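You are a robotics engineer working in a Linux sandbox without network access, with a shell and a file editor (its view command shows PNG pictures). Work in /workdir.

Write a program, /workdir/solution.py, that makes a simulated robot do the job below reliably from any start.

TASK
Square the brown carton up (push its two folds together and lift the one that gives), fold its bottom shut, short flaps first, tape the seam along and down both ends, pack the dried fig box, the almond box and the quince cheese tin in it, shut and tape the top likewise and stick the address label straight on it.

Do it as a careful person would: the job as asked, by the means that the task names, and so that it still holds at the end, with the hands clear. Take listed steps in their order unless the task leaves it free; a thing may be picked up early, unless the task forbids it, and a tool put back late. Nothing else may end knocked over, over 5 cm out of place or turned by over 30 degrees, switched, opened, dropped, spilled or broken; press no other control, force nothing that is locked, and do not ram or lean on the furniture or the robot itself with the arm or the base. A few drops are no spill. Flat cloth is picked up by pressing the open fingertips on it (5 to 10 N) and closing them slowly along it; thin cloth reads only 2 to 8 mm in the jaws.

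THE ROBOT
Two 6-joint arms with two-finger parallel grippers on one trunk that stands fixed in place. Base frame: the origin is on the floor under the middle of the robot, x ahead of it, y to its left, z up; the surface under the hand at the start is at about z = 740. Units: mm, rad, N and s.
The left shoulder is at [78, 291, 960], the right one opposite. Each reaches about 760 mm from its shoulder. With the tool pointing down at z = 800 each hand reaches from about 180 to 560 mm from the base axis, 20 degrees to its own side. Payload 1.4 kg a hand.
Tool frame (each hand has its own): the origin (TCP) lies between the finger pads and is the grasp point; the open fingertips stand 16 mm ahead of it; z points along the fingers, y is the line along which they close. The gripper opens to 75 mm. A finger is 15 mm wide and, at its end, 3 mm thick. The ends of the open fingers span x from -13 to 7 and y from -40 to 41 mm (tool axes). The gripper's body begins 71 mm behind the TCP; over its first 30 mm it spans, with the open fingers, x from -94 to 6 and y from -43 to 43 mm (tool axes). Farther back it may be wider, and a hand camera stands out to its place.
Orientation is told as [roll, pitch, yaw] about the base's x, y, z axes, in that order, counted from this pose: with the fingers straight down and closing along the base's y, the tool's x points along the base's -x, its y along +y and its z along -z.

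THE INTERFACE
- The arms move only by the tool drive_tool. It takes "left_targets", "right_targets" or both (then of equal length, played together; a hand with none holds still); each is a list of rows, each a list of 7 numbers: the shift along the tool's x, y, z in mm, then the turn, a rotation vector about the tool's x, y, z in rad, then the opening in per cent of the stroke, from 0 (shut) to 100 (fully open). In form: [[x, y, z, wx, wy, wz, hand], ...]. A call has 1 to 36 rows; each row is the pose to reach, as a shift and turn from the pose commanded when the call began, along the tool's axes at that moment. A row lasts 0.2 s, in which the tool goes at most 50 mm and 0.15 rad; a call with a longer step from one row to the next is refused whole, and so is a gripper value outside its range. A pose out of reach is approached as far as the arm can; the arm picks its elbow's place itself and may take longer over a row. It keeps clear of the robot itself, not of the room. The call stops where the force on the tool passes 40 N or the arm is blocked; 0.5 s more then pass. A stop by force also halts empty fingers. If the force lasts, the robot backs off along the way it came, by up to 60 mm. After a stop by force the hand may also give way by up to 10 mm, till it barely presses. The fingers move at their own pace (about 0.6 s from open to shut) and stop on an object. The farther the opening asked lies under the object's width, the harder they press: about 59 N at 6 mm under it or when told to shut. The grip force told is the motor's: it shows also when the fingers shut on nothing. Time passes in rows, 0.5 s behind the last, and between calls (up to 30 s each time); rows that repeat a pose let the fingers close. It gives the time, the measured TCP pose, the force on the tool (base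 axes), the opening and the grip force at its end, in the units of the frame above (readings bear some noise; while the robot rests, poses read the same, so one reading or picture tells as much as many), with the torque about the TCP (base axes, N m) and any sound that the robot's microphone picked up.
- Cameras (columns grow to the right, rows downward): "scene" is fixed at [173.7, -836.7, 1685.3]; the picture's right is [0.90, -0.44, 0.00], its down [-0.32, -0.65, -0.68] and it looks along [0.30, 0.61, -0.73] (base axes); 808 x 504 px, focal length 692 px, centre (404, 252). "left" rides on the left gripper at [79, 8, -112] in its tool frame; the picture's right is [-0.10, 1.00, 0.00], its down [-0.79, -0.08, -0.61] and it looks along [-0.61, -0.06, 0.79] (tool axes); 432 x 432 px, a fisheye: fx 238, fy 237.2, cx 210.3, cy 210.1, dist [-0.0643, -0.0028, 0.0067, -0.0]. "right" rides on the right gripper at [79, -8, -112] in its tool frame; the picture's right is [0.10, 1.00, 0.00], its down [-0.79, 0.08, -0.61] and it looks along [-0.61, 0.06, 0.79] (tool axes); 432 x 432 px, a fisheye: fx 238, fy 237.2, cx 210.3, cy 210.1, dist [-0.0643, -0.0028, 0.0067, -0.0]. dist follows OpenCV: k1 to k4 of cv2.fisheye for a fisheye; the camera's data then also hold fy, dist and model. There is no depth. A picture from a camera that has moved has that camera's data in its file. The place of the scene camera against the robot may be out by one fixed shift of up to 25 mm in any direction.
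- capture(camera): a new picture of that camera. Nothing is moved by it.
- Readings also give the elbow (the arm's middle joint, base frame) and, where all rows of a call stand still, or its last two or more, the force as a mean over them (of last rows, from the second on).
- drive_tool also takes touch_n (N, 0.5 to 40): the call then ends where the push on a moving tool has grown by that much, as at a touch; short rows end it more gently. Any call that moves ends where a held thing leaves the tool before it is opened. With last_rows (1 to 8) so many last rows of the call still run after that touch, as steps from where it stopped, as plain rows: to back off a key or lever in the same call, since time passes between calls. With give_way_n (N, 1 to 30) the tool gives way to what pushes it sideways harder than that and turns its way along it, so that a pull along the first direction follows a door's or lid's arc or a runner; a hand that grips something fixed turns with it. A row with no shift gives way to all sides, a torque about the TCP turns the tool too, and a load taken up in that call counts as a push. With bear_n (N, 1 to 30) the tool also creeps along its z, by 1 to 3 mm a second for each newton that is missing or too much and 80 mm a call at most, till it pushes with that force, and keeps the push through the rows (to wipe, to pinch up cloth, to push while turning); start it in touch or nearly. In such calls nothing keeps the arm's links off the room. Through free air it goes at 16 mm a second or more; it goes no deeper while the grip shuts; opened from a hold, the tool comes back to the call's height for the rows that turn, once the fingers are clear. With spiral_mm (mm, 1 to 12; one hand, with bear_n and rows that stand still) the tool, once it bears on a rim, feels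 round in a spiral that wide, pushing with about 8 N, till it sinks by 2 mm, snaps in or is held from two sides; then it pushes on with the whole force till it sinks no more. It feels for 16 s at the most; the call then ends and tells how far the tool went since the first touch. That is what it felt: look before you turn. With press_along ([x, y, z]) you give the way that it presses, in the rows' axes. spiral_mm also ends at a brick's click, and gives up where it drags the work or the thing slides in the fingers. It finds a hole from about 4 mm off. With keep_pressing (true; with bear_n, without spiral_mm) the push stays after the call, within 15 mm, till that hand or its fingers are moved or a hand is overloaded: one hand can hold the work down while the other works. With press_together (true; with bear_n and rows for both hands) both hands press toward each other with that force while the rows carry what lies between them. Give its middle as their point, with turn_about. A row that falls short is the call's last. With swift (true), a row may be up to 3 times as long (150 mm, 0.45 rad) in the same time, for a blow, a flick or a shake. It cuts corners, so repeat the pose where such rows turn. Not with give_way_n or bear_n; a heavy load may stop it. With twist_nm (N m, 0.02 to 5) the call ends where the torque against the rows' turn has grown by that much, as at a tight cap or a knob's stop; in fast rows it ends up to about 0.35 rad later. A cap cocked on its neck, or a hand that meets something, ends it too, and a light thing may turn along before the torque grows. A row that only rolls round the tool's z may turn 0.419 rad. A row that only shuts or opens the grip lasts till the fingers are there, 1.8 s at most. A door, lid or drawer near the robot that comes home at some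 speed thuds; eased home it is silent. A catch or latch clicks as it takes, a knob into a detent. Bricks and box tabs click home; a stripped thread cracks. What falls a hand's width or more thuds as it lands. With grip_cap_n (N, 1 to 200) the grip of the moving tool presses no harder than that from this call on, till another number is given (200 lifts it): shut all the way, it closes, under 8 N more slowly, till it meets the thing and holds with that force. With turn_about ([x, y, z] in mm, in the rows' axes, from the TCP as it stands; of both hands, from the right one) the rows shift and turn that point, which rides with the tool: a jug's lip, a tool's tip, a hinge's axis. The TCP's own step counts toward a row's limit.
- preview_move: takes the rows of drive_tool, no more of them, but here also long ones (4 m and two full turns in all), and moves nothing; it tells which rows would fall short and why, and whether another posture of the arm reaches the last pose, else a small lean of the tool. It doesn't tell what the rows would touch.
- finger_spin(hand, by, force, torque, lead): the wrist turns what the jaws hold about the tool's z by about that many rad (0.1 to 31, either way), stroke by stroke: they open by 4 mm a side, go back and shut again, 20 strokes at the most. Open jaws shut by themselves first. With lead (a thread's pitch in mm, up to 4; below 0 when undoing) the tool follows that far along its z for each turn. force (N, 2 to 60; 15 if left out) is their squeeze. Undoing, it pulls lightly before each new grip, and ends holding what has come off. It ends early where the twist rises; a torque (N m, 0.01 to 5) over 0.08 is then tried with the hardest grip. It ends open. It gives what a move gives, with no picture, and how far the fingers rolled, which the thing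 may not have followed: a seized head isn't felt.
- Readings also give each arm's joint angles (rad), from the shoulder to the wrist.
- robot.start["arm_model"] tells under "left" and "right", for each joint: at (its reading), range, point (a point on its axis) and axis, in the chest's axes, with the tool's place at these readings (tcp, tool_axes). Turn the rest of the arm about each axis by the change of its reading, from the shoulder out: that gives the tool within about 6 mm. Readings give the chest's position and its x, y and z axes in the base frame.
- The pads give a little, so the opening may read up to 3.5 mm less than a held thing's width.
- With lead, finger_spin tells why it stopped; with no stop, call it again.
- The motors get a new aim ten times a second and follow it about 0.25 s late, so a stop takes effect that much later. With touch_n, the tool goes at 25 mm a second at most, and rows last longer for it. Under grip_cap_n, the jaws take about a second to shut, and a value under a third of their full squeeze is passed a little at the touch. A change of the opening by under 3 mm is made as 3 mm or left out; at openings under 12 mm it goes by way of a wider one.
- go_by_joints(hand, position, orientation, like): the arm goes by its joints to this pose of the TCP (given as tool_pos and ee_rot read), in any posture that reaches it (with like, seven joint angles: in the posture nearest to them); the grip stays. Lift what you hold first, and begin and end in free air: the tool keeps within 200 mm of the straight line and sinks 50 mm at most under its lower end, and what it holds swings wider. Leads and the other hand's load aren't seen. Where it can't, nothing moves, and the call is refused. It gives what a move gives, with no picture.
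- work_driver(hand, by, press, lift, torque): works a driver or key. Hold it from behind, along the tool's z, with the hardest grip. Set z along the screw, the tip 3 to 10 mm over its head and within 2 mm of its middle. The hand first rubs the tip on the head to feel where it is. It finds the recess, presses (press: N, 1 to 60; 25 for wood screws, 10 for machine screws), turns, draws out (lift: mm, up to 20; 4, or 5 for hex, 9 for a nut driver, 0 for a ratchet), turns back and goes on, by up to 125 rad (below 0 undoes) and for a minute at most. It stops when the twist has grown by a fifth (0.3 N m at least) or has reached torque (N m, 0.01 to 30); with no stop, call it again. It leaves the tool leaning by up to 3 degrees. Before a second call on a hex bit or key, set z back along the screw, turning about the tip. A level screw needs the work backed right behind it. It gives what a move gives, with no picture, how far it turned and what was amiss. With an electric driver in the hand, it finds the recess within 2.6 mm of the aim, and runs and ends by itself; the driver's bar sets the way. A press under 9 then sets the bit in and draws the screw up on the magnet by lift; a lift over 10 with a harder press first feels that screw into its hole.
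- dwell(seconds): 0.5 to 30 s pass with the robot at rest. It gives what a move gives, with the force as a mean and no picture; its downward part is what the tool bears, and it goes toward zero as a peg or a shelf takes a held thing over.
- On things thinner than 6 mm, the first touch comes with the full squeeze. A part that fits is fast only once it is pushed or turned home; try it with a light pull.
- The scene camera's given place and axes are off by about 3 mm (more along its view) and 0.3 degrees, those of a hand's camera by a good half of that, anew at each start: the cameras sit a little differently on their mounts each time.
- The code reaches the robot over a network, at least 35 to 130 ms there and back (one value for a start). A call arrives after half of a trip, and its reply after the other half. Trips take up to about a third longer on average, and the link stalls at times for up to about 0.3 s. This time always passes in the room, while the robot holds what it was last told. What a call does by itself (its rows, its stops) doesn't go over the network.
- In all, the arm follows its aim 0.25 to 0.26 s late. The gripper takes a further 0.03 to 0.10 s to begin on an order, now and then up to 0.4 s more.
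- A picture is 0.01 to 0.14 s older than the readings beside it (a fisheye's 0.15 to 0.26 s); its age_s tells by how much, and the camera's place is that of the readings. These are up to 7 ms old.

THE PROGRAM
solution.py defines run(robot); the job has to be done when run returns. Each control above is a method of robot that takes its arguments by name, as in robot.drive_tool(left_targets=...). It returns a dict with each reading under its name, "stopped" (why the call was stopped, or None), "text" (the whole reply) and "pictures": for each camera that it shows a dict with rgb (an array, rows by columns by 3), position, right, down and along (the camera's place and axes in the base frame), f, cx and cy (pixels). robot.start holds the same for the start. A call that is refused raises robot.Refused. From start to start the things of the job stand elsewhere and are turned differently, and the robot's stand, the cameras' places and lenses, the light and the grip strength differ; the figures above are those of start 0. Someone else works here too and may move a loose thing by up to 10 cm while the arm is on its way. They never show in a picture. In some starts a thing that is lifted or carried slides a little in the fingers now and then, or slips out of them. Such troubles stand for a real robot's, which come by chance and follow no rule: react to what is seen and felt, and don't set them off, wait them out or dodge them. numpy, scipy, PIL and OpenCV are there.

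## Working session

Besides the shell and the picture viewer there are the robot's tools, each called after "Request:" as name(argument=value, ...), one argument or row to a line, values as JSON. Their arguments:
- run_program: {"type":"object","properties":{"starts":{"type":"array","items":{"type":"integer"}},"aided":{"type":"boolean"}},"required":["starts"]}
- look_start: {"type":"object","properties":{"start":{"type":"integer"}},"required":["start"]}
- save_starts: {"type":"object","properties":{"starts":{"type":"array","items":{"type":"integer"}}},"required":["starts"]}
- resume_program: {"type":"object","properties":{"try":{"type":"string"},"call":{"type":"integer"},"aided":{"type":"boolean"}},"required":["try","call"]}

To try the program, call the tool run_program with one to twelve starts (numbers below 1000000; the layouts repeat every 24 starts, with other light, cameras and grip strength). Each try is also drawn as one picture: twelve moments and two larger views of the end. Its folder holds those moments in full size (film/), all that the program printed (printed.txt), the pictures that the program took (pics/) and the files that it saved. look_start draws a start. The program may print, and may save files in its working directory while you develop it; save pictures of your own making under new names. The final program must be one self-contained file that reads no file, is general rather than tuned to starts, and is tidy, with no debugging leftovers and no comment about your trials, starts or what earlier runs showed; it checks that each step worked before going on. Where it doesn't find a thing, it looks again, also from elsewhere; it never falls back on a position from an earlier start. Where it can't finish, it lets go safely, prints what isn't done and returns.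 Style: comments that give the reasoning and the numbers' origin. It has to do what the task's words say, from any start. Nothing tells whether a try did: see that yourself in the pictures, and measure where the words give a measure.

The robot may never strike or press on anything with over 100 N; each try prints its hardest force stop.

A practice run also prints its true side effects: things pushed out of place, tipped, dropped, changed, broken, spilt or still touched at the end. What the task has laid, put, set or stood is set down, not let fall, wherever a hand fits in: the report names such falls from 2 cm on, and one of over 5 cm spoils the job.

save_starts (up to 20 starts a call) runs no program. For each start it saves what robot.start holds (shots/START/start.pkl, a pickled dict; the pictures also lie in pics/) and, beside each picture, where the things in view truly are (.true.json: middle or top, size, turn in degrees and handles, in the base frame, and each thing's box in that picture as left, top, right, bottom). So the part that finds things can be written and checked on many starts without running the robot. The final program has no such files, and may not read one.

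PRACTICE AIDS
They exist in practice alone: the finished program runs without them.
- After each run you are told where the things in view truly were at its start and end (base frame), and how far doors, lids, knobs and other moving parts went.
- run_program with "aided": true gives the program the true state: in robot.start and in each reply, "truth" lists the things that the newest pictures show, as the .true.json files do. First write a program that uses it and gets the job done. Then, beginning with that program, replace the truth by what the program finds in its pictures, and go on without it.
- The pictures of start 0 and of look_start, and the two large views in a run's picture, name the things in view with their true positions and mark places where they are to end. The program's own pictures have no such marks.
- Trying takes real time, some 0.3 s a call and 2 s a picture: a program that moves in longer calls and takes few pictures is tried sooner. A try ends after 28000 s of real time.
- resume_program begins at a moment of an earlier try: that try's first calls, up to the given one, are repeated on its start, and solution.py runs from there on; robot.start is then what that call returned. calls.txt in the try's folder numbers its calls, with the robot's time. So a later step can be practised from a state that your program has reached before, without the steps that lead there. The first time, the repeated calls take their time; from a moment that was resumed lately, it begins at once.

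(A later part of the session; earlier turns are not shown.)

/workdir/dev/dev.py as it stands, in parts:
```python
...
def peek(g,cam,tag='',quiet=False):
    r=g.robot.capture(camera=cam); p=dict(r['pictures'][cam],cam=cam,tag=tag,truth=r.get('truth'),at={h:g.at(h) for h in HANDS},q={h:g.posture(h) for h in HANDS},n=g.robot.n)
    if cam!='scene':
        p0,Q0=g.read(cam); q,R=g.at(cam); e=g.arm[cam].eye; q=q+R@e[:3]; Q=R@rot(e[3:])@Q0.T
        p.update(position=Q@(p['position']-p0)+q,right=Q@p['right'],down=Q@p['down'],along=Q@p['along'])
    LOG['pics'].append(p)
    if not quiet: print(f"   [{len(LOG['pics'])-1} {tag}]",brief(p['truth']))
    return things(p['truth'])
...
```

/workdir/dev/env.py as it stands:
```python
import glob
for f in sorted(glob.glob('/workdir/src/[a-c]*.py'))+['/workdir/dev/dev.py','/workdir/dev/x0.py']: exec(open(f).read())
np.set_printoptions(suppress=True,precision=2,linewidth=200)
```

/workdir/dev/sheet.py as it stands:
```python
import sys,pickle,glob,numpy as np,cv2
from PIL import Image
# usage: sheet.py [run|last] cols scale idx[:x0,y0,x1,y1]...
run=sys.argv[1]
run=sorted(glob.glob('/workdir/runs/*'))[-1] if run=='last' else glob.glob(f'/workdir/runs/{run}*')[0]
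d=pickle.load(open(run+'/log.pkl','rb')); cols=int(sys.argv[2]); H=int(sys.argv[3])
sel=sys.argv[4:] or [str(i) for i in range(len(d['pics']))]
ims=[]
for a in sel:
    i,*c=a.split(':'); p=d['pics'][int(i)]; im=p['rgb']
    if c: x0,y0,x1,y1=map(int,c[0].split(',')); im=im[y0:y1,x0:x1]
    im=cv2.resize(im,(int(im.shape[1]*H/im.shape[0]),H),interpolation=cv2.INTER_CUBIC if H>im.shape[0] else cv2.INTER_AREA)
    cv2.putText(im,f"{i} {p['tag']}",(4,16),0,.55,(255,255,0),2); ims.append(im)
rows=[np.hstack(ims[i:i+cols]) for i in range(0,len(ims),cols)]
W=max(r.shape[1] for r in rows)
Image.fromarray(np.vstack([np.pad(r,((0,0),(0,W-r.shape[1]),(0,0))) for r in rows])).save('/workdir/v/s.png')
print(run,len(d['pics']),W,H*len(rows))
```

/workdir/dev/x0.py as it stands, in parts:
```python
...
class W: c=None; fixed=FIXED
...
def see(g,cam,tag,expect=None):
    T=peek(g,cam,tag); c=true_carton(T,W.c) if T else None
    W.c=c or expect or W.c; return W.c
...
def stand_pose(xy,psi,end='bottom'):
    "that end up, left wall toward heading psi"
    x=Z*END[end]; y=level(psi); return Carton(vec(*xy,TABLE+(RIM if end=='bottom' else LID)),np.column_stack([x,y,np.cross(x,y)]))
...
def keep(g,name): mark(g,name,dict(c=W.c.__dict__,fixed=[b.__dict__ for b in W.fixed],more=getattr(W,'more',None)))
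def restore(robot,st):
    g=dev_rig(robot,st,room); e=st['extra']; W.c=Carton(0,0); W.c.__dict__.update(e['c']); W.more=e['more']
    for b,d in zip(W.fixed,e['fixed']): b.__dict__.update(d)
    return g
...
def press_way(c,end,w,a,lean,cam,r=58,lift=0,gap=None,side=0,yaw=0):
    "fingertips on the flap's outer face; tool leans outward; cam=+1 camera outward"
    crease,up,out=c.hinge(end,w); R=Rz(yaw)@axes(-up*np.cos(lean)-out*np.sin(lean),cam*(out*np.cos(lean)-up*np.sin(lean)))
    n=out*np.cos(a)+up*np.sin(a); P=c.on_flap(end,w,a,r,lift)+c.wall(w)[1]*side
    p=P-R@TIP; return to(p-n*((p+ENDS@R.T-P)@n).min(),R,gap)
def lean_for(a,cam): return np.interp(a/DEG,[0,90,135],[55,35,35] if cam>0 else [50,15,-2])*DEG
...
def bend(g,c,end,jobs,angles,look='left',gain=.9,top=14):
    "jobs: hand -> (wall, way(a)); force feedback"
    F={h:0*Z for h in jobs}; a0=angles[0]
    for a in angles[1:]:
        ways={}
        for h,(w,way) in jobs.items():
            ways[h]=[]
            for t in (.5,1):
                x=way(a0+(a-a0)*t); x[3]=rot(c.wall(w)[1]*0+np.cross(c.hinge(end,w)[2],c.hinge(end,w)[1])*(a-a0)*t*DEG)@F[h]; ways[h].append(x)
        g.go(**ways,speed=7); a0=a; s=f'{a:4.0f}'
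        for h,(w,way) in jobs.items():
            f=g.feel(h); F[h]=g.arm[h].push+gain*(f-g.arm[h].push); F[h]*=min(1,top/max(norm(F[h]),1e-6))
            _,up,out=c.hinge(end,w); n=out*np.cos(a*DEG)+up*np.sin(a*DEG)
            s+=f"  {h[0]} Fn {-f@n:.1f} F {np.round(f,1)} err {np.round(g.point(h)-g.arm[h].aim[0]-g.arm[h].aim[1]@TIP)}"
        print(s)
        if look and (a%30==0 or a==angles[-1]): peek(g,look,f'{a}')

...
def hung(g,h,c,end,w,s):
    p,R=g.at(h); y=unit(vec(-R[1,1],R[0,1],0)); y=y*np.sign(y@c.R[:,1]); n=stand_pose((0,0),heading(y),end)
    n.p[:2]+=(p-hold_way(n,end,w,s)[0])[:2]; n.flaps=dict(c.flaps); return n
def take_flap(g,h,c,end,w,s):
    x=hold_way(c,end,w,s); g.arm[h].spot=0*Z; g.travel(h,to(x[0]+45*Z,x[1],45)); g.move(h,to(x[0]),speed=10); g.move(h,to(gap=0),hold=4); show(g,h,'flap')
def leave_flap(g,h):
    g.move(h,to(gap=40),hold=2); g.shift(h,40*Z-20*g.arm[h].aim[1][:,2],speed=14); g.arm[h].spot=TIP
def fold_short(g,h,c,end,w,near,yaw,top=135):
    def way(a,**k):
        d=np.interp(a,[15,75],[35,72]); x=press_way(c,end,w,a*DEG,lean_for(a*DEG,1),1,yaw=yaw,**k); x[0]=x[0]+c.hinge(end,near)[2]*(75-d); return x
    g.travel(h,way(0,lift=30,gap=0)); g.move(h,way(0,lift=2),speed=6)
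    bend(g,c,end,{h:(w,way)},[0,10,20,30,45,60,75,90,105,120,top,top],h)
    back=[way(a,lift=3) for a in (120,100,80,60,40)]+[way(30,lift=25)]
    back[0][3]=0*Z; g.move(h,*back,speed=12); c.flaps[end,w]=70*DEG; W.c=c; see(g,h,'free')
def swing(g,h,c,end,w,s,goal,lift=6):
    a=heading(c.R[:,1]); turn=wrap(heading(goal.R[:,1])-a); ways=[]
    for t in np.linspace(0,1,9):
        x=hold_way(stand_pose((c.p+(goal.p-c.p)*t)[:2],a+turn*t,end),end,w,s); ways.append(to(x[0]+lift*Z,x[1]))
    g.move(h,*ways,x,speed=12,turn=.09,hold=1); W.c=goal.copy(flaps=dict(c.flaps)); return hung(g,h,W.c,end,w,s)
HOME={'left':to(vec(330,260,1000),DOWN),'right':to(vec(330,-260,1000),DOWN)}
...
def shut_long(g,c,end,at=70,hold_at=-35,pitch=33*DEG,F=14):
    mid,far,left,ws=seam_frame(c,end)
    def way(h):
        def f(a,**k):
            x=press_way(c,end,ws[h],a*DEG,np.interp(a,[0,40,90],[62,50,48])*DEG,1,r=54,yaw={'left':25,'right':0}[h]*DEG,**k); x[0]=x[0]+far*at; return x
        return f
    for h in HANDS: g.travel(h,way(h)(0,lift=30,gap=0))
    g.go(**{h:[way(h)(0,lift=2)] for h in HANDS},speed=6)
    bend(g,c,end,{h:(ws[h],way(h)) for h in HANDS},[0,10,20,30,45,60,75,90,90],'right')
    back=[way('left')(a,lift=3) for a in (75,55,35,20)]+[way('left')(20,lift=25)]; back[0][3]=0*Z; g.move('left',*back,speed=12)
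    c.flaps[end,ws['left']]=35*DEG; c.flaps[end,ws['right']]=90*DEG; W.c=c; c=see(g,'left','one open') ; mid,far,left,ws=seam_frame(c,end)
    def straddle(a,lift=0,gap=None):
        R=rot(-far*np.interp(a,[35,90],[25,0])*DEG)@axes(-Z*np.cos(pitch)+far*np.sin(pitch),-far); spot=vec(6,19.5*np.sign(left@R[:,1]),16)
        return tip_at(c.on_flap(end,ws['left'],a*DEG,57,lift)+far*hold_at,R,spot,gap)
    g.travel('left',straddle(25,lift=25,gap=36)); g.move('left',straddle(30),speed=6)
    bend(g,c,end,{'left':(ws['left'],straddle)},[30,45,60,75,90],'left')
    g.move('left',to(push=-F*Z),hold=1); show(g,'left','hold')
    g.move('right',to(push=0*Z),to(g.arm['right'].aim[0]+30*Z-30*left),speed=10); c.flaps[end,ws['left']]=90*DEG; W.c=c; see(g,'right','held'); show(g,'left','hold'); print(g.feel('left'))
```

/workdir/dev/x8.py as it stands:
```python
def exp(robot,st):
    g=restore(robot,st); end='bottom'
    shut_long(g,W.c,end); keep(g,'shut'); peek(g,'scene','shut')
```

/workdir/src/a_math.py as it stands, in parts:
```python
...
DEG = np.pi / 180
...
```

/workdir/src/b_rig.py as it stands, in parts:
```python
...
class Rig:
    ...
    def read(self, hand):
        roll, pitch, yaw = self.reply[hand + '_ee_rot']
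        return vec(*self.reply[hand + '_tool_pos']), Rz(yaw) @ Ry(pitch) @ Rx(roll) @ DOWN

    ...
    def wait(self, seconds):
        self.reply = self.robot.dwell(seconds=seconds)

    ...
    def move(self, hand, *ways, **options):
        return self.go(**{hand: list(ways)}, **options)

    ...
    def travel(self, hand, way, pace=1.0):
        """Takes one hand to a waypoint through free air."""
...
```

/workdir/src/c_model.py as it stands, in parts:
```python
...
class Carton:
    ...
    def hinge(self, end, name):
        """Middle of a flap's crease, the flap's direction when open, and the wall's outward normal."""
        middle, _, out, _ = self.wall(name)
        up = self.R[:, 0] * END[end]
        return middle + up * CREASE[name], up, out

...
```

```bash
cd /workdir && dev/L; python3 dev/sheet.py last 4 320
```

```text
  10  l Fn 1.6 F [-0.5 -1.6  0.4] err [ 5.  9. -5.]  r Fn 2.0 F [ 0.8  1.8 -0.2] err [-1. -7. -5.]
  20  l Fn 3.9 F [-1.2 -3.7 -0.7] err [ 9. 10.  1.]  r Fn 3.9 F [ 1.4  3.7 -0.5] err [ -1. -10.  -8.]
  30  l Fn 7.3 F [-2.2 -6.8 -2.3] err [13. 18. -1.]  r Fn 6.7 F [ 2.3  7.  -0.6] err [ -5. -19. -16.]
   [0 30] bB=11 fB=8 lB=73 rB=80 bT=2 fT=0 rT=-0 rw=89 c=[434  35 871] x[-0. -0. -1.] y[-0.94  0.34 -0.  ]
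  45  l Fn 12.0 F [ -4.6 -10.7  -5.4] err [28. 29.  2.]  r Fn 8.3 F [ 4.2 10.3 -0.7] err [-16. -23. -26.]
  60  l Fn 15.0 F [ -8.9 -12.8  -8.7] err [42. 30.  5.]  r Fn 9.3 F [ 7.3 13.9 -1.8] err [-26. -23. -30.]
   [1 60] bB=12 fB=7 lB=73 rB=80 bT=1 fT=-0 rT=-0 rw=89 c=[452  51 871] x[-0.  0. -1.] y[-0.86  0.51  0.  ]
   STOP #99 stopped in row 3 (left hand): the arm was blocked; the commanded pose is now the measured one
  75  l Fn -2.1 F [-1.1  0.9  2. ] err [-1. -1. -9.]  r Fn -1.4 F [-0.5 -0.5  1.3] err [ 2.  2. -3.]
  90  l Fn 2.6 F [-5.2 -7.7 -2.6] err [52. 44. 19.]  r Fn 4.9 F [ 6.4  9.  -4.9] err [-27. -30.  -7.]
   [2 90] bB=12 fB=6 lB=73 rB=80 bT=1 fT=-1 rT=-0 rw=89 c=[454  53 871] x[-0.  0. -1.] y[-0.86  0.51  0.  ]
   STOP #102 stopped in row 7 (left hand): the arm was blocked; the commanded pose is now the measured one
  90  l Fn -2.0 F [-1.2  0.9  2. ] err [-1. -1. -9.]  r Fn -2.3 F [-0.6 -1.   2.3] err [-2.  0. -8.]
   [3 90] bB=6 fB=5 lB=73 rB=80 bT=1 fT=0 rT=-0 rw=89 c=[456  51 871] x[ 0. -0. -1.] y[-0.86  0.51 -0.  ]
   [4 one open] bB=8 fB=5 lB=73 rB=80 bT=1 fT=1 rT=-0 rw=89 c=[441  42 871] x[ 0. -0. -1.] y[-0.93  0.37 -0.  ]
  45  l Fn 0.1 F [ 4.1  0.6 -2.3] err [-15.  -5.   1.]
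  60  l Fn 1.3 F [ 4.8  0.5 -2.8] err [4. 3. 3.]
   [5 60] bB=2 fB=1 lB=72 rB=80 bT=1 fT=0 rT=-0 rw=88 c=[433  49 871] x[ 0.  0. -1.] y[-0.98  0.22  0.  ]
  75  l Fn 3.2 F [ 5.5  0.6 -4. ] err [6. 4. 7.]
  90  l Fn 4.8 F [ 6.2  0.7 -4.8] err [6. 6. 6.]
   [6 90] bB=2 fB=1 lB=73 rB=80 bT=1 fT=0 lT=0 rw=88 c=[433  49 871] x[-0.  0. -1.] y[-0.98  0.22  0.  ]
hold     t=205 l spot [359.  74. 889.] err [-58.3  22.3 -43.2] [ 6.  13.5 -3. ] F [ 1.  -0.6  2.5] w 36.0
   [7 held] bB=1 fB=1 lB=107 rB=80 bT=1 fT=0 lT=0 rw=88 c=[370  65 871] x[ 0.  0. -1.] y[-0.97  0.24 -0.  ]
hold     t=207 l spot [358.  74. 889.] err [-58.5  22.4 -43.2] [ 6.  13.6 -3. ] F [0.7 0.3 2.3] w 36.0
[ 6.15 -0.18 -5.49]
== mark shut call 116 t=207
   [8 shut] bB=1 fB=1 lB=107 rB=80 fT=0 lT=0 rT=-0 rw=88 c=[370  65 872] x[ 0.  0. -1.] y[-0.97  0.24 -0.  ]
/workdir/runs/033_start6 9 1280 960
```

View /workdir/v/s.png

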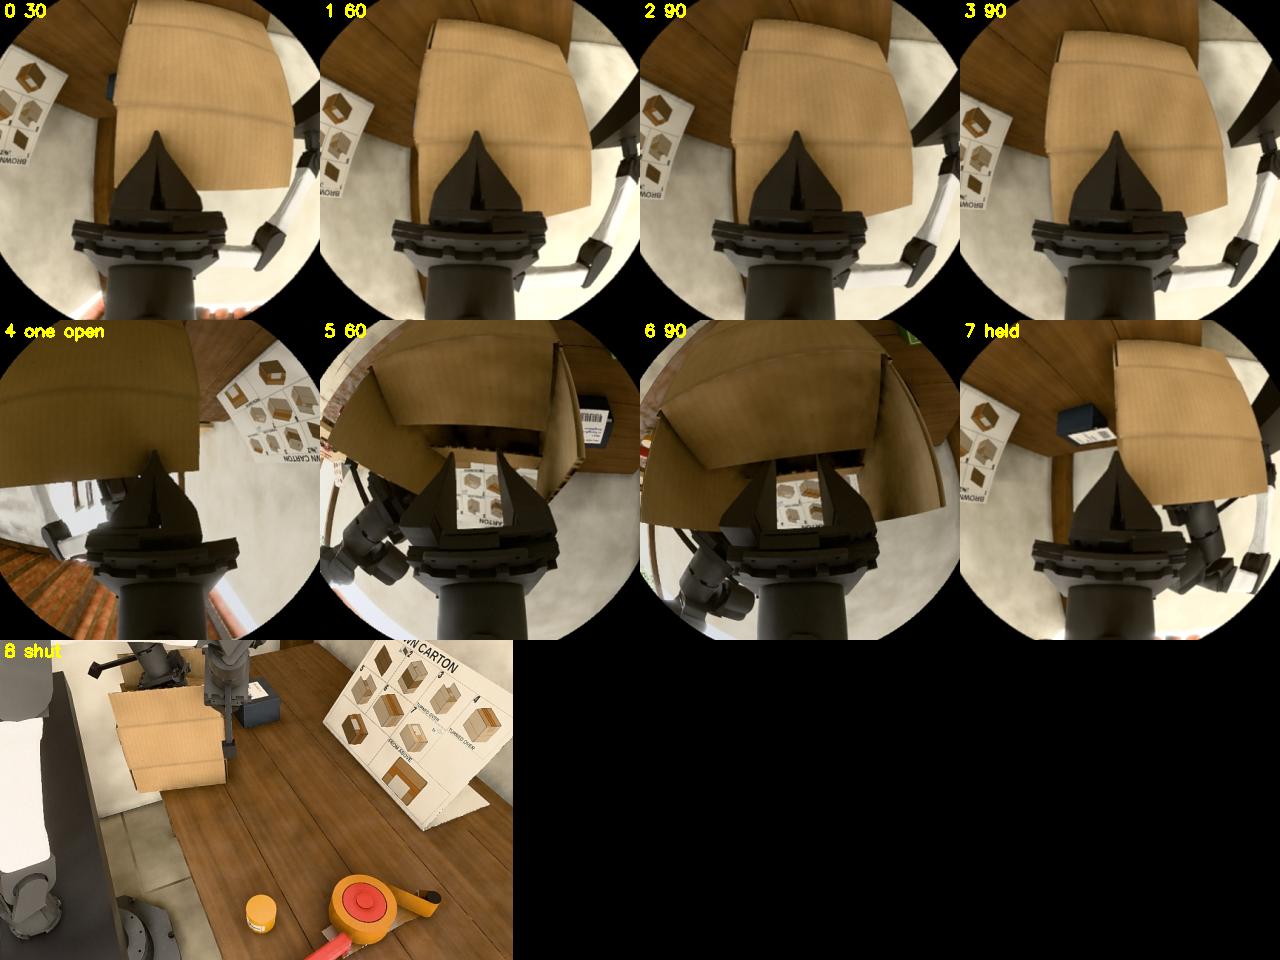

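```bash
cd /workdir
python3 - <<'E'
s=open('dev/x0.py').read()
s=s.replace("d=np.interp(a,[15,75],[35,72]); x=press_way(c,end,w,a*DEG,lean_for(a*DEG,1),1,yaw=yaw,**k); x[0]=x[0]+c.hinge(end,near)[2]*(75-d); return x","d=56; x=press_way(c,end,w,a*DEG,np.interp(a,[0,90,150],[60,30,20])*DEG,1,yaw=yaw,**k); x[0]=x[0]+c.hinge(end,near)[2]*(75-d); return x")
s=s.replace("def fold_short(g,h,c,end,w,near,yaw,top=135):","def fold_short(g,h,c,end,w,near,yaw,top=150,dwell=0,again=0):")
s=s.replace("""[0,10,20,30,45,60,75,90,105,120,top,top],h)
""","""[0,10,20,35,50,70,90,110,130,top,top],h,top=9)
    if dwell: g.wait(dwell); peek(g,h,'dwelt')
    for _ in range(again):
        P=g.arm[h].push; x=[way(a,lift=3) for a in (130,110,90,70)]; x[0][3]=0*Z; g.move(h,*x,speed=12); peek(g,h,'up'); x=[way(a) for a in (90,110,130,top)]; x[-1][3]=P; g.move(h,*x,speed=10,hold=2); peek(g,h,'again')
""")
s=s.replace("(a%30==0 or a==angles[-1])","(a in(30,35,60,90) or a==angles[-1])")
open('dev/x0.py','w').write(s)
E
cat > dev/x7.py <<'E'
def exp(robot,st):
    g=restore(robot,st); end='bottom'
    c=hung(g,'right',W.c,end,'back',-1); print(c.p,c.R[:,1])
    fold_short(g,'left',c,end,'left','back',15*DEG,dwell=20); c=hung(g,'right',c,end,'back',-1)
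    leave_flap(g,'right'); take_flap(g,'left',c,end,'front',1); c=hung(g,'left',c,end,'front',1); print(c.p,c.R[:,1]); see(g,'right','handed')
    fold_short(g,'right',c,end,'right','front',0,again=3); g.travel('right',HOME['right'])
    c=swing(g,'left',c,end,'front',1,stand_pose((450,30),162*DEG)); leave_flap(g,'left'); see(g,'left','swung'); g.wait(20); see(g,'left','later')
    keep(g,'shorts')
E
dev/B dev/x7.py 031 held | grep -v Fn
```

```text
[428.77   0.74 870.5 ] [0.14 0.99 0.  ]
[425.69  -2.09 870.5 ] [0.15 0.99 0.  ]
   !! t=85 apart 122 reach {'r': 0.06} obst {'r': 223}
== mark shorts call 43 t=116resume 031_start6 call 35
```

Request:
resume_program(
  try="031_start6",
  call=35,
  aided=true,
)

```text
start 6: the program ran to its end; ended at 219 s after 63 calls; force stops 0; side effects: none; picture: runs/034_start6/film.png
truly, at the start (base frame, mm): dried fig box middle [353.0, 113.0, 758.0], turned -84.0 degrees; brown carton inside top [440.0, -55.0, 818.0], turned -90.0 degrees; almond box middle [417.0, 288.0, 757.0], turned -80.0 degrees; quince cheese tin middle [385.0, -385.0, 762.0], turned -90.0 degrees; address label middle [595.0, 200.0, 815.0], turned -90.0 degrees; brown carton back bottom flap middle [396.0, -205.0, 751.0], turned to 0.0 degrees (shut 90.0, open 0.0); brown carton right bottom flap middle [400.0, -235.0, 744.0], turned to -0.0 degrees (shut 90.0, open 0.0); brown carton back wall middle [490.0, -205.0, 751.0], turned to 178.0 degrees (shut 90.0, open 0.0); brown carton front bottom flap middle [396.0, -55.0, 742.0], turned to 0.0 degrees (shut 90.0, open 0.0); brown carton right wall middle [490.0, -235.0, 744.0], turned to 2.0 degrees (shut 90.0, open 0.0); brown carton left bottom flap middle [400.0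, -25.0, 748.0], turned to 0.0 degrees (shut 90.0, open 0.0); brown carton left wall middle [490.0, -25.0, 748.0], turned to 2.0 degrees (shut 90.0, open 0.0); brown carton back top flap middle [584.0, -205.0, 751.0], turned to 0.0 degrees (shut 90.0, open 0.0); brown carton right top flap middle [580.0, -235.0, 744.0], turned to -0.0 degrees (shut 90.0, open 0.0); label feeder middle [621.0, 200.0, 777.0], turned -90.0 degrees; brown carton front top flap middle [584.0, -55.0, 742.0], turned to 0.0 degrees (shut 90.0, open 0.0)
truly, at the end (base frame, mm): brown carton middle [455.0, -55.0, 871.0], turned -24.0 degrees; dried fig box middle [418.0, 396.0, 758.0], turned 10.0 degrees; almond box middle [417.0, 288.0, 757.0], turned -80.0 degrees; quince cheese tin middle [385.0, -386.0, 762.0], turned -91.0 degrees; address label middle [595.0, 200.0, 815.0], turned -90.0 degrees; brown carton left bottom flap middle [404.0, 51.0, 961.0], turned to -1.5 degrees (shut 90.0, open 0.0); brown carton front bottom flap middle [455.0, -55.0, 965.0], turned to -0.0 degrees (shut 90.0, open 0.0); brown carton left wall middle [405.0, 51.0, 871.0], turned to 76.3 degrees (shut 90.0, open 0.0); brown carton back bottom flap middle [549.0, 69.0, 965.0], turned to -3.3 degrees (shut 90.0, open 0.0); brown carton right bottom flap middle [599.0, -37.0, 961.0], turned to 1.2 degrees (shut 90.0, open 0.0); brown carton back wall middle [549.0, 67.0, 871.0], turned to 103.7 degrees (shut 90.0, open 0.0); brown carton left top flap middle [404.0, 51.0, 782.0], turned to -0.9 degrees (shut 90.0, open 0.0); brown carton front top flap middle [455.0, -54.0, 778.0], turned to 0.6 degrees (shut 90.0, open 0.0); brown carton right wall middle [599.0, -38.0, 871.0], turned to 76.3 degrees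 (shut 90.0, open 0.0); brown carton right top flap middle [599.0, -38.0, 782.0], turned to -0.0 degrees (shut 90.0, open 0.0); red tape gun middle [514.0, -466.0, 769.0], turned 10.0 degrees
truly, parts that move: brown carton back bottom flap turns from 90 (shut) to 0 (open) degrees: 0 at the start, -4.1 to 0.8 on the way, -3.3 at the end; brown carton right bottom flap turns from 90 (shut) to 0 (open) degrees: -0 at the start, -7.4 to 1.5 on the way, 1.2 at the end; brown carton back wall turns from 90 (shut) to 0 (open) degrees: 178 at the start, 58.5 to 178 on the way, 103.7 at the end; brown carton front bottom flap turns from 90 (shut) to 0 (open) degrees: 0 at the start, -2.5 to 0 on the way, -0 at the end; brown carton right wall turns from 90 (shut) to 0 (open) degrees: 2 at the start, 2 to 121.5 on the way, 76.3 at the end; brown carton left bottom flap turns from 90 (shut) to 0 (open) degrees: 0 at the start, -5.6 to 11.7 on the way, -1.5 at the end; brown carton left wall turns from 90 (shut) to 0 (open) degrees: 2 at the start, 2 to 121.5 on the way, 76.3 at the end; brown carton back top flap turns from 90 (shut) to 0 (open) degrees: 0 at the start, 0 to 5.9 on the way, 1.5 at the end
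```

```bash
cd /workdir && dev/L 110
```

```text
[432.89   0.48 870.5 ] [0.14 0.99 0.  ]
  10  l Fn 2.2 F [-0.8 -2.2 -0. ] err [ 7. 10. -3.]
  20  l Fn 2.4 F [-0.2 -2.4 -0.5] err [-3.  2. -2.]
  35  l Fn 5.2 F [ 0.1 -5.4 -1.5] err [ 0. 15. -6.]
   [0 35] bB=0 fB=0 lB=11 rB=1 bT=0 fT=1 lT=0 rT=-0 rw=101 c=[431 -29 871] x[-0.  0. -1.] y[0.15 0.99 0.  ]
  50  l Fn 5.6 F [ 0.6 -7.  -1.5] err [ -7.  16. -12.]
  70  l Fn 4.2 F [ 1.6 -8.2 -1.6] err [-11.  18. -16.]
  90  l Fn 6.6 F [ 2.8 -8.2 -6.6] err [-1. 12.  2.]
   [1 90] bB=-4 fB=0 lB=12 rB=1 bT=1 fT=-2 lT=0 rw=119 c=[440 -88 871] x[-0.  0. -1.] y[0.21 0.98 0.  ]
 110  l Fn 11.3 F [  4.3  -7.5 -14.5] err [ 3. 12. 19.]
 130  l Fn 11.2 F [  4.1  -5.1 -18.4] err [11. 15. 28.]
 150  l Fn 8.8 F [  4.1  -2.4 -20.7] err [14.  8. 37.]
   [2 150] bB=-4 fB=0 lB=11 rB=1 bT=6 lT=-1 rT=-0 rw=122 c=[443 -93 871] x[-0. -0. -1.] y[ 0.24  0.97 -0.  ]
 150  l Fn 7.5 F [  3.3  -3.7 -20.6] err [14.  7. 37.]
   [3 150] bB=-4 fB=0 lB=11 rB=1 bT=6 lT=-1 rT=-0 rw=122 c=[443 -93 871] x[-0. -0. -1.] y[ 0.24  0.97 -0.  ]
   [4 dwelt] bB=-4 fB=0 lB=11 rB=1 bT=6 lT=-1 rT=-0 rw=122 c=[444 -94 871] x[-0. -0. -1.] y[ 0.25  0.97 -0.  ]
   [5 free] bB=0 fB=0 lB=2 rB=1 bT=0 lT=-1 rT=-0 rw=121 c=[441 -83 872] x[-0. -0. -1.] y[ 0.16  0.99 -0.  ]
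flap     t=145 l spot [363.  43. 987.] err [ 1.4 -5.   6. ] [-1.6 -1.3 -0.7] F [0.2 0.2 3. ] w 2.6
[432.43  -8.77 870.5 ] [0.16 0.99 0.  ]
   [6 handed] bB=-3 fB=-0 lB=-4 rB=1 bT=2 fT=-0 lT=-1 rw=84 c=[425 -55 874] x[ 0.03 -0.01 -1.  ] y[ 0.17  0.99
  10  r Fn -0.6 F [ 0.1 -0.5  0.5] err [-1.  0. -2.]
  20  r Fn -0.7 F [-0.  -0.6  0.3] err [ 1. -0.  0.]
  35  r Fn -0.4 F [ 0.2 -0.3  0.2] err [ 2. -1.  0.]
   [7 35] bB=-3 fB=-1 lB=-4 rB=-0 fT=3 lT=-1 rT=-0 rw=87 c=[424 -55 872] x[ 0.01 -0.   -1.  ] y[ 0.17  0.99 -0
  50  r Fn -0.4 F [-0.1 -0.2  0.3] err [ 2. -1.  0.]
  70  r Fn -0.1 F [ 0.  -0.1  0.1] err [1. 0. 1.]
  90  r Fn -0.3 F [-0.1  0.1  0.3] err [ 0.  0. -0.]
   [8 90] bB=-3 fB=-1 lB=-4 rB=-0 bT=1 fT=3 rT=-0 rw=87 c=[424 -55 872] x[ 0.01 -0.   -1.  ] y[0.17 0.99 0.  ]
 110  r Fn 0.5 F [ 0.1  0.2 -0.7] err [0. 1. 3.]
 130  r Fn 1.3 F [ 0.   1.  -2.6] err [ 3. -1.  5.]
 150  r Fn 0.9 F [-0.6  2.8 -6.4] err [ 6. -6. 10.]
   [9 150] bB=-3 fB=-2 lB=-4 rB=-6 bT=1 fT=4 rT=-0 rw=87 c=[424 -55 871] x[-0. -0. -1.] y[ 0.17  0.99 -0.  ]
 150  r Fn 0.4 F [-0.9  5.3 -9.5] err [ 3. -5.  8.]
   [10 150] bB=-3 fB=-2 lB=-4 rB=-7 bT=1 fT=4 rT=-0 rw=87 c=[424 -55 871] x[-0. -0. -1.] y[ 0.17  0.99 -0.  ]
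   [11 up] bB=-3 fB=-2 lB=-4 rB=1 bT=1 fT=3 rT=-0 rw=87 c=[424 -55 872] x[ 0. -0. -1.] y[ 0.17  0.99 -0.  ]
   [12 again] bB=-3 fB=-2 lB=-4 rB=-4 bT=1 fT=3 rT=-0 rw=86 c=[425 -55 871] x[ 0.  0. -1.] y[0.17 0.99 0.  ]
   [13 up] bB=-3 fB=-2 lB=-4 rB=1 bT=1 fT=3 rT=-0 rw=86 c=[425 -55 872] x[ 0. -0. -1.] y[ 0.17  0.99 -0.  ]
   [14 again] bB=-3 fB=-2 lB=-4 rB=-4 bT=1 fT=3 rT=-0 rw=86 c=[425 -55 871] x[ 0.  0. -1.] y[0.17 0.99 0.  ]
   [15 up] bB=-3 fB=-2 lB=-4 rB=2 bT=1 fT=3 rT=-0 rw=86 c=[425 -55 871] x[ 0. -0. -1.] y[ 0.17  0.99 -0.  ]
   [16 again] bB=-3 fB=-2 lB=-4 rB=-5 bT=1 fT=2 rT=-0 rw=86 c=[425 -55 871] x[-0. -0. -1.] y[ 0.17  0.99 -0.  
   [17 free] bB=-3 fB=-2 lB=-4 rB=1 fT=2 lT=-1 rT=-0 rw=86 c=[425 -55 872] x[-0. -0. -1.] y[ 0.17  0.99 -0.  ]
   [18 swung] bB=-3 fB=-0 lB=-2 rB=1 bT=2 fT=1 lT=-1 rT=-0 rw=76 c=[487  16 871] x[-0.  0. -1.] y[-0.91  0.41 
   [19 later] bB=-3 fB=-0 lB=-2 rB=1 bT=2 fT=1 lT=-1 rT=-0 rw=76 c=[487  16 871] x[-0.  0. -1.] y[-0.91  0.41 
== mark shorts call 98 t=218
```

```bash
cd /workdir
python3 - <<'E'
s=open('dev/x0.py').read()
s=s.replace("top=150,dwell=0,again=0):","top=150,dwell=0,again=0,d=70,first=0):").replace("d=56; x=press_way","x=press_way")
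s=s.replace("g.travel(h,way(0,lift=30,gap=0)); g.move(h,way(0,lift=2),speed=6)\n    bend(g,c,end,{h:(w,way)},[0,10,20,35,50,70,90,110,130,top,top],h,top=9)","g.travel(h,way(first,lift=25,gap=0)); g.move(h,way(first,lift=2),speed=6)\n    bend(g,c,end,{h:(w,way)},[a for a in (0,10,20,35,50,70,90,110,130) if first<=a<top]+[top,top],h,top=9)")
s=s.replace("back=[way(a,lift=3) for a in (120,100,80,60,40)]+[way(30,lift=25)]","back=[way(a,lift=3) for a in np.linspace(top,top*.4,5)[1:]]+[way(top*.3,lift=20)]").replace("c.flaps[end,w]=70*DEG; W.c=c; see(g,h,'free')\ndef swing","c.flaps[end,w]=.6*(top-10)*DEG; W.c=c; see(g,h,'free')\ndef swing")
open('dev/x0.py','w').write(s)
E
cat > dev/x7.py <<'E'
def exp(robot,st):
    g=restore(robot,st); end='bottom'
    c=hung(g,'right',W.c,end,'back',-1); print(c.p,c.R[:,1])
    fold_short(g,'left',c,end,'left','back',15*DEG,top=70,d=28)
    fold_short(g,'left',c,end,'left','back',15*DEG,dwell=20,first=20); c=hung(g,'right',c,end,'back',-1)
    leave_flap(g,'right'); take_flap(g,'left',c,end,'front',1); c=hung(g,'left',c,end,'front',1); print(c.p,c.R[:,1]); see(g,'right','handed')
    fold_short(g,'right',c,end,'right','front',0,again=3,d=60); g.travel('right',HOME['right'])
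    c=swing(g,'left',c,end,'front',1,stand_pose((450,30),162*DEG)); leave_flap(g,'left'); see(g,'left','swung'); g.wait(20); see(g,'left','later')
    keep(g,'shorts')
E
dev/B dev/x7.py 031 held | grep -v Fn
```

```text
[428.77   0.74 870.5 ] [0.14 0.99 0.  ]
[425.69  -2.09 870.5 ] [0.15 0.99 0.  ]
   !! t=93 apart 96 reach {'r': 0.06} obst {'r': 223}
== mark shorts call 50 t=124resume 031_start6 call 35
```

Request:
resume_program(
  try="031_start6",
  call=35,
  aided=true,
)

```text
start 6: the program ran to its end; ended at 225 s after 74 calls; force stops 0; side effects: none; picture: runs/035_start6/film.png
truly, at the start (base frame, mm): dried fig box middle [353.0, 113.0, 758.0], turned -84.0 degrees; brown carton inside top [440.0, -55.0, 818.0], turned -90.0 degrees; almond box middle [417.0, 288.0, 757.0], turned -80.0 degrees; quince cheese tin middle [385.0, -385.0, 762.0], turned -90.0 degrees; address label middle [595.0, 200.0, 815.0], turned -90.0 degrees; brown carton back bottom flap middle [396.0, -205.0, 751.0], turned to 0.0 degrees (shut 90.0, open 0.0); brown carton right bottom flap middle [400.0, -235.0, 744.0], turned to -0.0 degrees (shut 90.0, open 0.0); brown carton back wall middle [490.0, -205.0, 751.0], turned to 178.0 degrees (shut 90.0, open 0.0); brown carton front bottom flap middle [396.0, -55.0, 742.0], turned to 0.0 degrees (shut 90.0, open 0.0); brown carton right wall middle [490.0, -235.0, 744.0], turned to 2.0 degrees (shut 90.0, open 0.0); brown carton left bottom flap middle [400.0, -25.0, 748.0], turned to 0.0 degrees (shut 90.0, open 0.0); brown carton left wall middle [490.0, -25.0, 748.0], turned to 2.0 degrees (shut 90.0, open 0.0); brown carton back top flap middle [584.0, -205.0, 751.0], turned to 0.0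 degrees (shut 90.0, open 0.0); brown carton right top flap middle [580.0, -235.0, 744.0], turned to -0.0 degrees (shut 90.0, open 0.0); label feeder middle [621.0, 200.0, 777.0], turned -90.0 degrees; brown carton front top flap middle [584.0, -55.0, 742.0], turned to 0.0 degrees (shut 90.0, open 0.0)
truly, at the end (base frame, mm): brown carton middle [413.0, -41.0, 871.0], turned -19.0 degrees; dried fig box middle [418.0, 396.0, 758.0], turned 10.0 degrees; brown carton inside top [438.0, 32.0, 921.0], turned -19.0 degrees; almond box middle [417.0, 288.0, 757.0], turned -80.0 degrees; quince cheese tin middle [385.0, -386.0, 762.0], turned -91.0 degrees; address label middle [595.0, 200.0, 815.0], turned -90.0 degrees; brown carton front bottom flap middle [413.0, -41.0, 965.0], turned to -0.3 degrees (shut 90.0, open 0.0); brown carton left bottom flap middle [375.0, 51.0, 924.0], turned to 89.4 degrees (shut 90.0, open 0.0); brown carton back bottom flap middle [469.0, 105.0, 965.0], turned to -3.4 degrees (shut 90.0, open 0.0); brown carton right bottom flap middle [507.0, 11.0, 921.0], turned to 93.9 degrees (shut 90.0, open 0.0); brown carton left wall middle [340.0, 65.0, 871.0], turned to 87.4 degrees (shut 90.0, open 0.0); brown carton back wall middle [469.0, 103.0, 871.0], turned to 92.6 degrees (shut 90.0, open 0.0); brown carton right wall middle [542.0, -3.0, 871.0], turned to 87.4 degrees (shut 90.0, open 0.0); brown carton front top flap middle [414.0, -41.0, 778.0], turned to 0.2 degrees (shut 90.0, open 0.0); brown carton left top flap middle [340.0, 65.0, 782.0], turned to 0.0 degrees (shut 90.0, open 0.0); brown carton right top flap middle [542.0, -3.0, 782.0], turned to -0.0 degrees (shut 90.0, open 0.0)
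truly, parts that move: brown carton back bottom flap turns from 90 (shut) to 0 (open) degrees: 0 at the start, -3.4 to 0.9 on the way, -3.4 at the end; brown carton right bottom flap turns from 90 (shut) to 0 (open) degrees: -0 at the start, -0 to 158.5 on the way, 93.9 at the end; brown carton back wall turns from 90 (shut) to 0 (open) degrees: 178 at the start, 87.6 to 178 on the way, 92.6 at the end; brown carton front bottom flap turns from 90 (shut) to 0 (open) degrees: 0 at the start, -3.1 to 0 on the way, -0.3 at the end; brown carton right wall turns from 90 (shut) to 0 (open) degrees: 2 at the start, 2 to 92.4 on the way, 87.4 at the end; brown carton left bottom flap turns from 90 (shut) to 0 (open) degrees: 0 at the start, 0 to 147.4 on the way, 89.4 at the end; brown carton left wall turns from 90 (shut) to 0 (open) degrees: 2 at the start, 2 to 92.4 on the way, 87.4 at the end; brown carton back top flap turns from 90 (shut) to 0 (open) degrees: 0 at the start, -0.4 to 0 on the way, 0 at the end
```

```bash
cd /workdir && dev/L 90
```

```text
[432.89   0.48 870.5 ] [0.14 0.99 0.  ]
  10  l Fn 2.3 F [-0.2 -2.2 -0.7] err [6. 8. 0.]
  20  l Fn 4.0 F [-1.  -3.7 -1.3] err [ 7. 10. -2.]
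  35  l Fn 5.4 F [-1.  -4.6 -2.7] err [ 4.  8. -1.]
   [0 35] bB=1 fB=-3 lB=32 rB=1 bT=-0 fT=1 lT=0 rT=-0 rw=80 c=[438  25 871] x[-0.  0. -1.]
  50  l Fn 5.9 F [-1.5 -4.3 -4. ] err [ 3.  5. -1.]
  70  l Fn 6.0 F [-1.7 -3.1 -5.2] err [ 3.  4. -1.]
   [1 70] bB=1 fB=-2 lB=67 rB=1 bT=-0 fT=1 lT=0 rT=-0 rw=86 c=[433  10 871] x[-0.  0. -1.]
  70  l Fn 6.3 F [-1.8 -3.7 -5.2] err [ 3.  4. -1.]
   [2 70] bB=1 fB=-2 lB=67 rB=1 bT=-0 fT=1 lT=0 rT=-0 rw=86 c=[433  10 871] x[-0.  0. -1.]
   [3 free] bB=1 fB=-2 lB=35 rB=1 bT=-0 fT=1 lT=0 rT=-0 rw=87 c=[433  10 871] x[ 0.  0. -1
  35  l Fn 0.9 F [ 0.2 -0.7 -0.5] err [-0.  1.  1.]
   [4 35] bB=1 fB=-2 lB=38 rB=1 bT=-0 fT=1 lT=0 rT=-0 rw=87 c=[433  10 871] x[ 0.  0. -1.]
  50  l Fn 2.2 F [ 0.4 -1.6 -1.6] err [-0.  3.  2.]
  70  l Fn 3.5 F [ 0.6 -2.  -3.1] err [-1.  4.  2.]
  90  l Fn 3.7 F [ 0.6 -1.2 -3.7] err [-0.  2.  0.]
   [5 90] bB=1 fB=-2 lB=88 rB=1 bT=-0 fT=1 lT=0 rw=87 c=[433   8 871] x[ 0.  0. -1.] y[0.1
 110  l Fn 3.9 F [ 1.  -0.8 -4.4] err [-0.  4.  1.]
 130  l Fn 2.6 F [ 0.2  1.6 -2.1] err [ 4. -1. -5.]
 150  l Fn 2.5 F [ 0.3  2.2 -1.3] err [-2.  1. -1.]
   [6 150] bB=1 fB=-2 lB=145 rB=1 bT=-0 fT=1 lT=0 rT=-0 rw=87 c=[433   8 871] x[-0. -0. -1
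 150  l Fn 2.3 F [ 0.2  2.1 -0.9] err [-2.  1. -1.]
   [7 150] bB=1 fB=-2 lB=145 rB=1 bT=-0 fT=1 lT=0 rT=-0 rw=87 c=[433   9 871] x[-0. -0. -1
   [8 dwelt] bB=1 fB=-2 lB=147 rB=1 bT=-0 fT=1 lT=0 rT=-0 rw=87 c=[432   9 871] x[-0. -0. 
   [9 free] bB=1 fB=-2 lB=92 rB=1 bT=-0 lT=0 rT=-0 rw=87 c=[432   9 871] x[-0.  0. -1.] y[
flap     t=155 l spot [361.  53. 980.] err [ 1.1  1.1 -1.2] [ 0.1 -0.2 -0.1] F [-1.6 -0.2 
[431.92   2.91 870.5 ] [0.14 0.99 0.  ]
   [10 handed] bB=-3 fB=-1 lB=92 rB=1 fT=1 lT=0 rT=-0 rw=87 c=[431  10 871] x[ 0. -0. -1.]
  10  r Fn 0.8 F [ 0.5  0.7 -0. ] err [ 0. -2. -2.]
  20  r Fn 1.3 F [0.2 1.4 0.2] err [ 2. -5. -3.]
  35  r Fn 3.3 F [ 0.2  3.5 -0.7] err [  3. -10.  -4.]
   [11 35] bB=-3 fB=-1 lB=89 rB=13 fT=0 lT=0 rT=-0 rw=92 c=[434  14 871] x[ 0. -0. -1.] y[
  50  r Fn 4.5 F [ 0.2  4.5 -2.1] err [ 1. -7. -2.]
  70  r Fn 5.9 F [ 0.2  4.6 -4.6] err [ 0. -4.  2.]
  90  r Fn 5.6 F [-0.1  3.1 -5.6] err [-0. -2. -1.]
   [12 90] bB=-3 fB=-1 lB=89 rB=97 bT=-0 fT=0 rT=-0 rw=92 c=[435  16 871] x[ 0. -0. -1.] y
 110  r Fn 3.7 F [-0.1 -1.1 -3.5] err [-5.  8. -7.]
 130  r Fn 2.7 F [-0.6 -2.5 -1.4] err [-1.  1. -5.]
 150  r Fn 2.8 F [-0.6 -2.8 -0.7] err [ 1. -1.  0.]
   [13 150] bB=-3 fB=-1 lB=89 rB=155 bT=-0 fT=0 rT=-0 rw=87 c=[431  10 871] x[-0. -0. -1.]
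 150  r Fn 2.7 F [-0.7 -2.8 -0.5] err [ 1. -1. -0.]
   [14 150] bB=-3 fB=-1 lB=89 rB=156 bT=-0 fT=0 rT=-0 rw=87 c=[431  10 871] x[-0.  0. -1.]
   [15 up] bB=-3 fB=-1 lB=89 rB=93 bT=-0 fT=0 rT=-0 rw=87 c=[431  10 871] x[-0. -0. -1.] y
   [16 again] bB=-3 fB=-1 lB=89 rB=158 bT=-0 fT=0 rT=-0 rw=87 c=[431  10 871] x[-0. -0. -1
   [17 up] bB=-3 fB=-1 lB=89 rB=94 bT=-0 fT=0 rT=-0 rw=87 c=[431  10 871] x[-0. -0. -1.] y
   [18 again] bB=-3 fB=-1 lB=89 rB=158 bT=-0 fT=0 rT=-0 rw=87 c=[431  10 871] x[-0. -0. -1
   [19 up] bB=-3 fB=-1 lB=89 rB=94 bT=-0 fT=0 rT=-0 rw=87 c=[431  10 871] x[-0. -0. -1.] y
   [20 again] bB=-3 fB=-1 lB=89 rB=158 bT=-0 fT=0 rT=-0 rw=87 c=[431  10 871] x[-0. -0. -1
   [21 free] bB=-3 fB=-1 lB=89 rB=95 fT=0 lT=0 rT=-0 rw=87 c=[431  10 871] x[-0. -0. -1.] 
   [22 swung] bB=-3 fB=-0 lB=89 rB=94 bT=0 fT=0 lT=0 rw=87 c=[438  32 871] x[ 0. -0. -1.] 
   [23 later] bB=-3 fB=-0 lB=89 rB=94 bT=0 fT=0 lT=0 rw=87 c=[438  32 871] x[ 0. -0. -1.] 
== mark shorts call 109 t=225
```

```bash
cd /workdir
sed -i "s/\[0,10,20,30,45,60,75,90,90\],'right')/[0,10,20,30,45,60,75,90,90],'right',top=11)/" dev/x0.py; dev/B dev/x8.py 035 shorts | grep -v Fn
```

```text
   !! t=6 apart 218 reach {'r': 0.1} obst {'r': 193}
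   !! t=18 apart 14 reach {'l': 0.66, 'r': 0.79} obst {'l': 138, 'r': 203}
   !! t=19 apart 14 reach {'l': 0.67, 'r': 0.8} obst {'l': 138, 'r': 203}
   !! t=30 apart 14 reach {'l': 0.97} obst {'l': 205}
   !! t=32 apart 10 reach {'l': 0.97} obst {'l': 198}
   !! t=33 apart 11 reach {'l': 0.97} obst {'l': 198}
   !! t=35 apart 11 reach {'r': 0.77} obst {'r': 203}
[ 2.08 -2.36  1.44]
== mark shut call 20 t=37resume 035_start6 call 109
```

Request:
resume_program(
  try="035_start6",
  call=109,
  aided=true,
)

```text
start 6: the program ran to its end; ended at 267 s after 29 calls; force stops 0; side effects: parcel back bottom is still touched; picture: runs/036_start6/film.png
truly, at the start (base frame, mm): dried fig box middle [353.0, 113.0, 758.0], turned -84.0 degrees; brown carton inside top [440.0, -55.0, 818.0], turned -90.0 degrees; almond box middle [417.0, 288.0, 757.0], turned -80.0 degrees; quince cheese tin middle [385.0, -385.0, 762.0], turned -90.0 degrees; address label middle [595.0, 200.0, 815.0], turned -90.0 degrees; brown carton back bottom flap middle [396.0, -205.0, 751.0], turned to 0.0 degrees (shut 90.0, open 0.0); brown carton right bottom flap middle [400.0, -235.0, 744.0], turned to -0.0 degrees (shut 90.0, open 0.0); brown carton back wall middle [490.0, -205.0, 751.0], turned to 178.0 degrees (shut 90.0, open 0.0); brown carton front bottom flap middle [396.0, -55.0, 742.0], turned to 0.0 degrees (shut 90.0, open 0.0); brown carton right wall middle [490.0, -235.0, 744.0], turned to 2.0 degrees (shut 90.0, open 0.0); brown carton left bottom flap middle [400.0, -25.0, 748.0], turned to 0.0 degrees (shut 90.0, open 0.0); brown carton left wall middle [490.0, -25.0, 748.0], turned to 2.0 degrees (shut 90.0, open 0.0); brown carton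 back top flap middle [584.0, -205.0, 751.0], turned to 0.0 degrees (shut 90.0, open 0.0); brown carton right top flap middle [580.0, -235.0, 744.0], turned to -0.0 degrees (shut 90.0, open 0.0); label feeder middle [621.0, 200.0, 777.0], turned -90.0 degrees; brown carton front top flap middle [584.0, -55.0, 742.0], turned to 0.0 degrees (shut 90.0, open 0.0)
truly, at the end (base frame, mm): brown carton middle [422.0, 21.0, 871.0], turned -10.0 degrees; dried fig box middle [418.0, 396.0, 758.0], turned 10.0 degrees; brown carton inside top [435.0, 96.0, 921.0], turned -10.0 degrees; almond box middle [417.0, 288.0, 757.0], turned -80.0 degrees; quince cheese tin middle [385.0, -386.0, 762.0], turned -91.0 degrees; address label middle [595.0, 200.0, 815.0], turned -90.0 degrees; brown carton back bottom flap middle [448.0, 133.0, 927.0], turned to 90.4 degrees (shut 90.0, open 0.0); brown carton left bottom flap middle [371.0, 106.0, 923.0], turned to 90.7 degrees (shut 90.0, open 0.0); brown carton front bottom flap middle [423.0, 21.0, 965.0], turned to 1.1 degrees (shut 90.0, open 0.0); brown carton right bottom flap middle [507.0, 86.0, 921.0], turned to 93.5 degrees (shut 90.0, open 0.0); brown carton back wall middle [455.0, 171.0, 871.0], turned to 92.6 degrees (shut 90.0, open 0.0); brown carton left wall middle [333.0, 114.0, 871.0], turned to 87.4 degrees (shut 90.0, open 0.0); brown carton right wall middle [544.0, 78.0, 871.0], turned to 87.4 degrees (shut 90.0, open 0.0); brown carton front top flap middle [422.0, 21.0, 778.0], turned to 0.4 degrees (shut 90.0, open 0.0); brown carton left top flap middle [333.0, 114.0, 781.0], turned to 0.0 degrees (shut 90.0, open 0.0); brown carton right top flap middle [544.0, 78.0, 782.0], turned to -0.0 degrees (shut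 90.0, open 0.0)
truly, parts that move: brown carton back bottom flap turns from 90 (shut) to 0 (open) degrees: 0 at the start, -3.4 to 90.4 on the way, 90.4 at the end; brown carton right bottom flap turns from 90 (shut) to 0 (open) degrees: -0 at the start, -0 to 158.5 on the way, 93.5 at the end; brown carton back wall turns from 90 (shut) to 0 (open) degrees: 178 at the start, 87.6 to 178 on the way, 92.6 at the end; brown carton front bottom flap turns from 90 (shut) to 0 (open) degrees: 0 at the start, -3.1 to 13.6 on the way, 1.1 at the end; brown carton right wall turns from 90 (shut) to 0 (open) degrees: 2 at the start, 2 to 92.4 on the way, 87.4 at the end; brown carton left bottom flap turns from 90 (shut) to 0 (open) degrees: 0 at the start, 0 to 147.4 on the way, 90.7 at the end; brown carton left wall turns from 90 (shut) to 0 (open) degrees: 2 at the start, 2 to 92.4 on the way, 87.4 at the end; brown carton back top flap turns from 90 (shut) to 0 (open) degrees: 0 at the start, -0.4 to 4.1 on the way, 0.8 at the end
```

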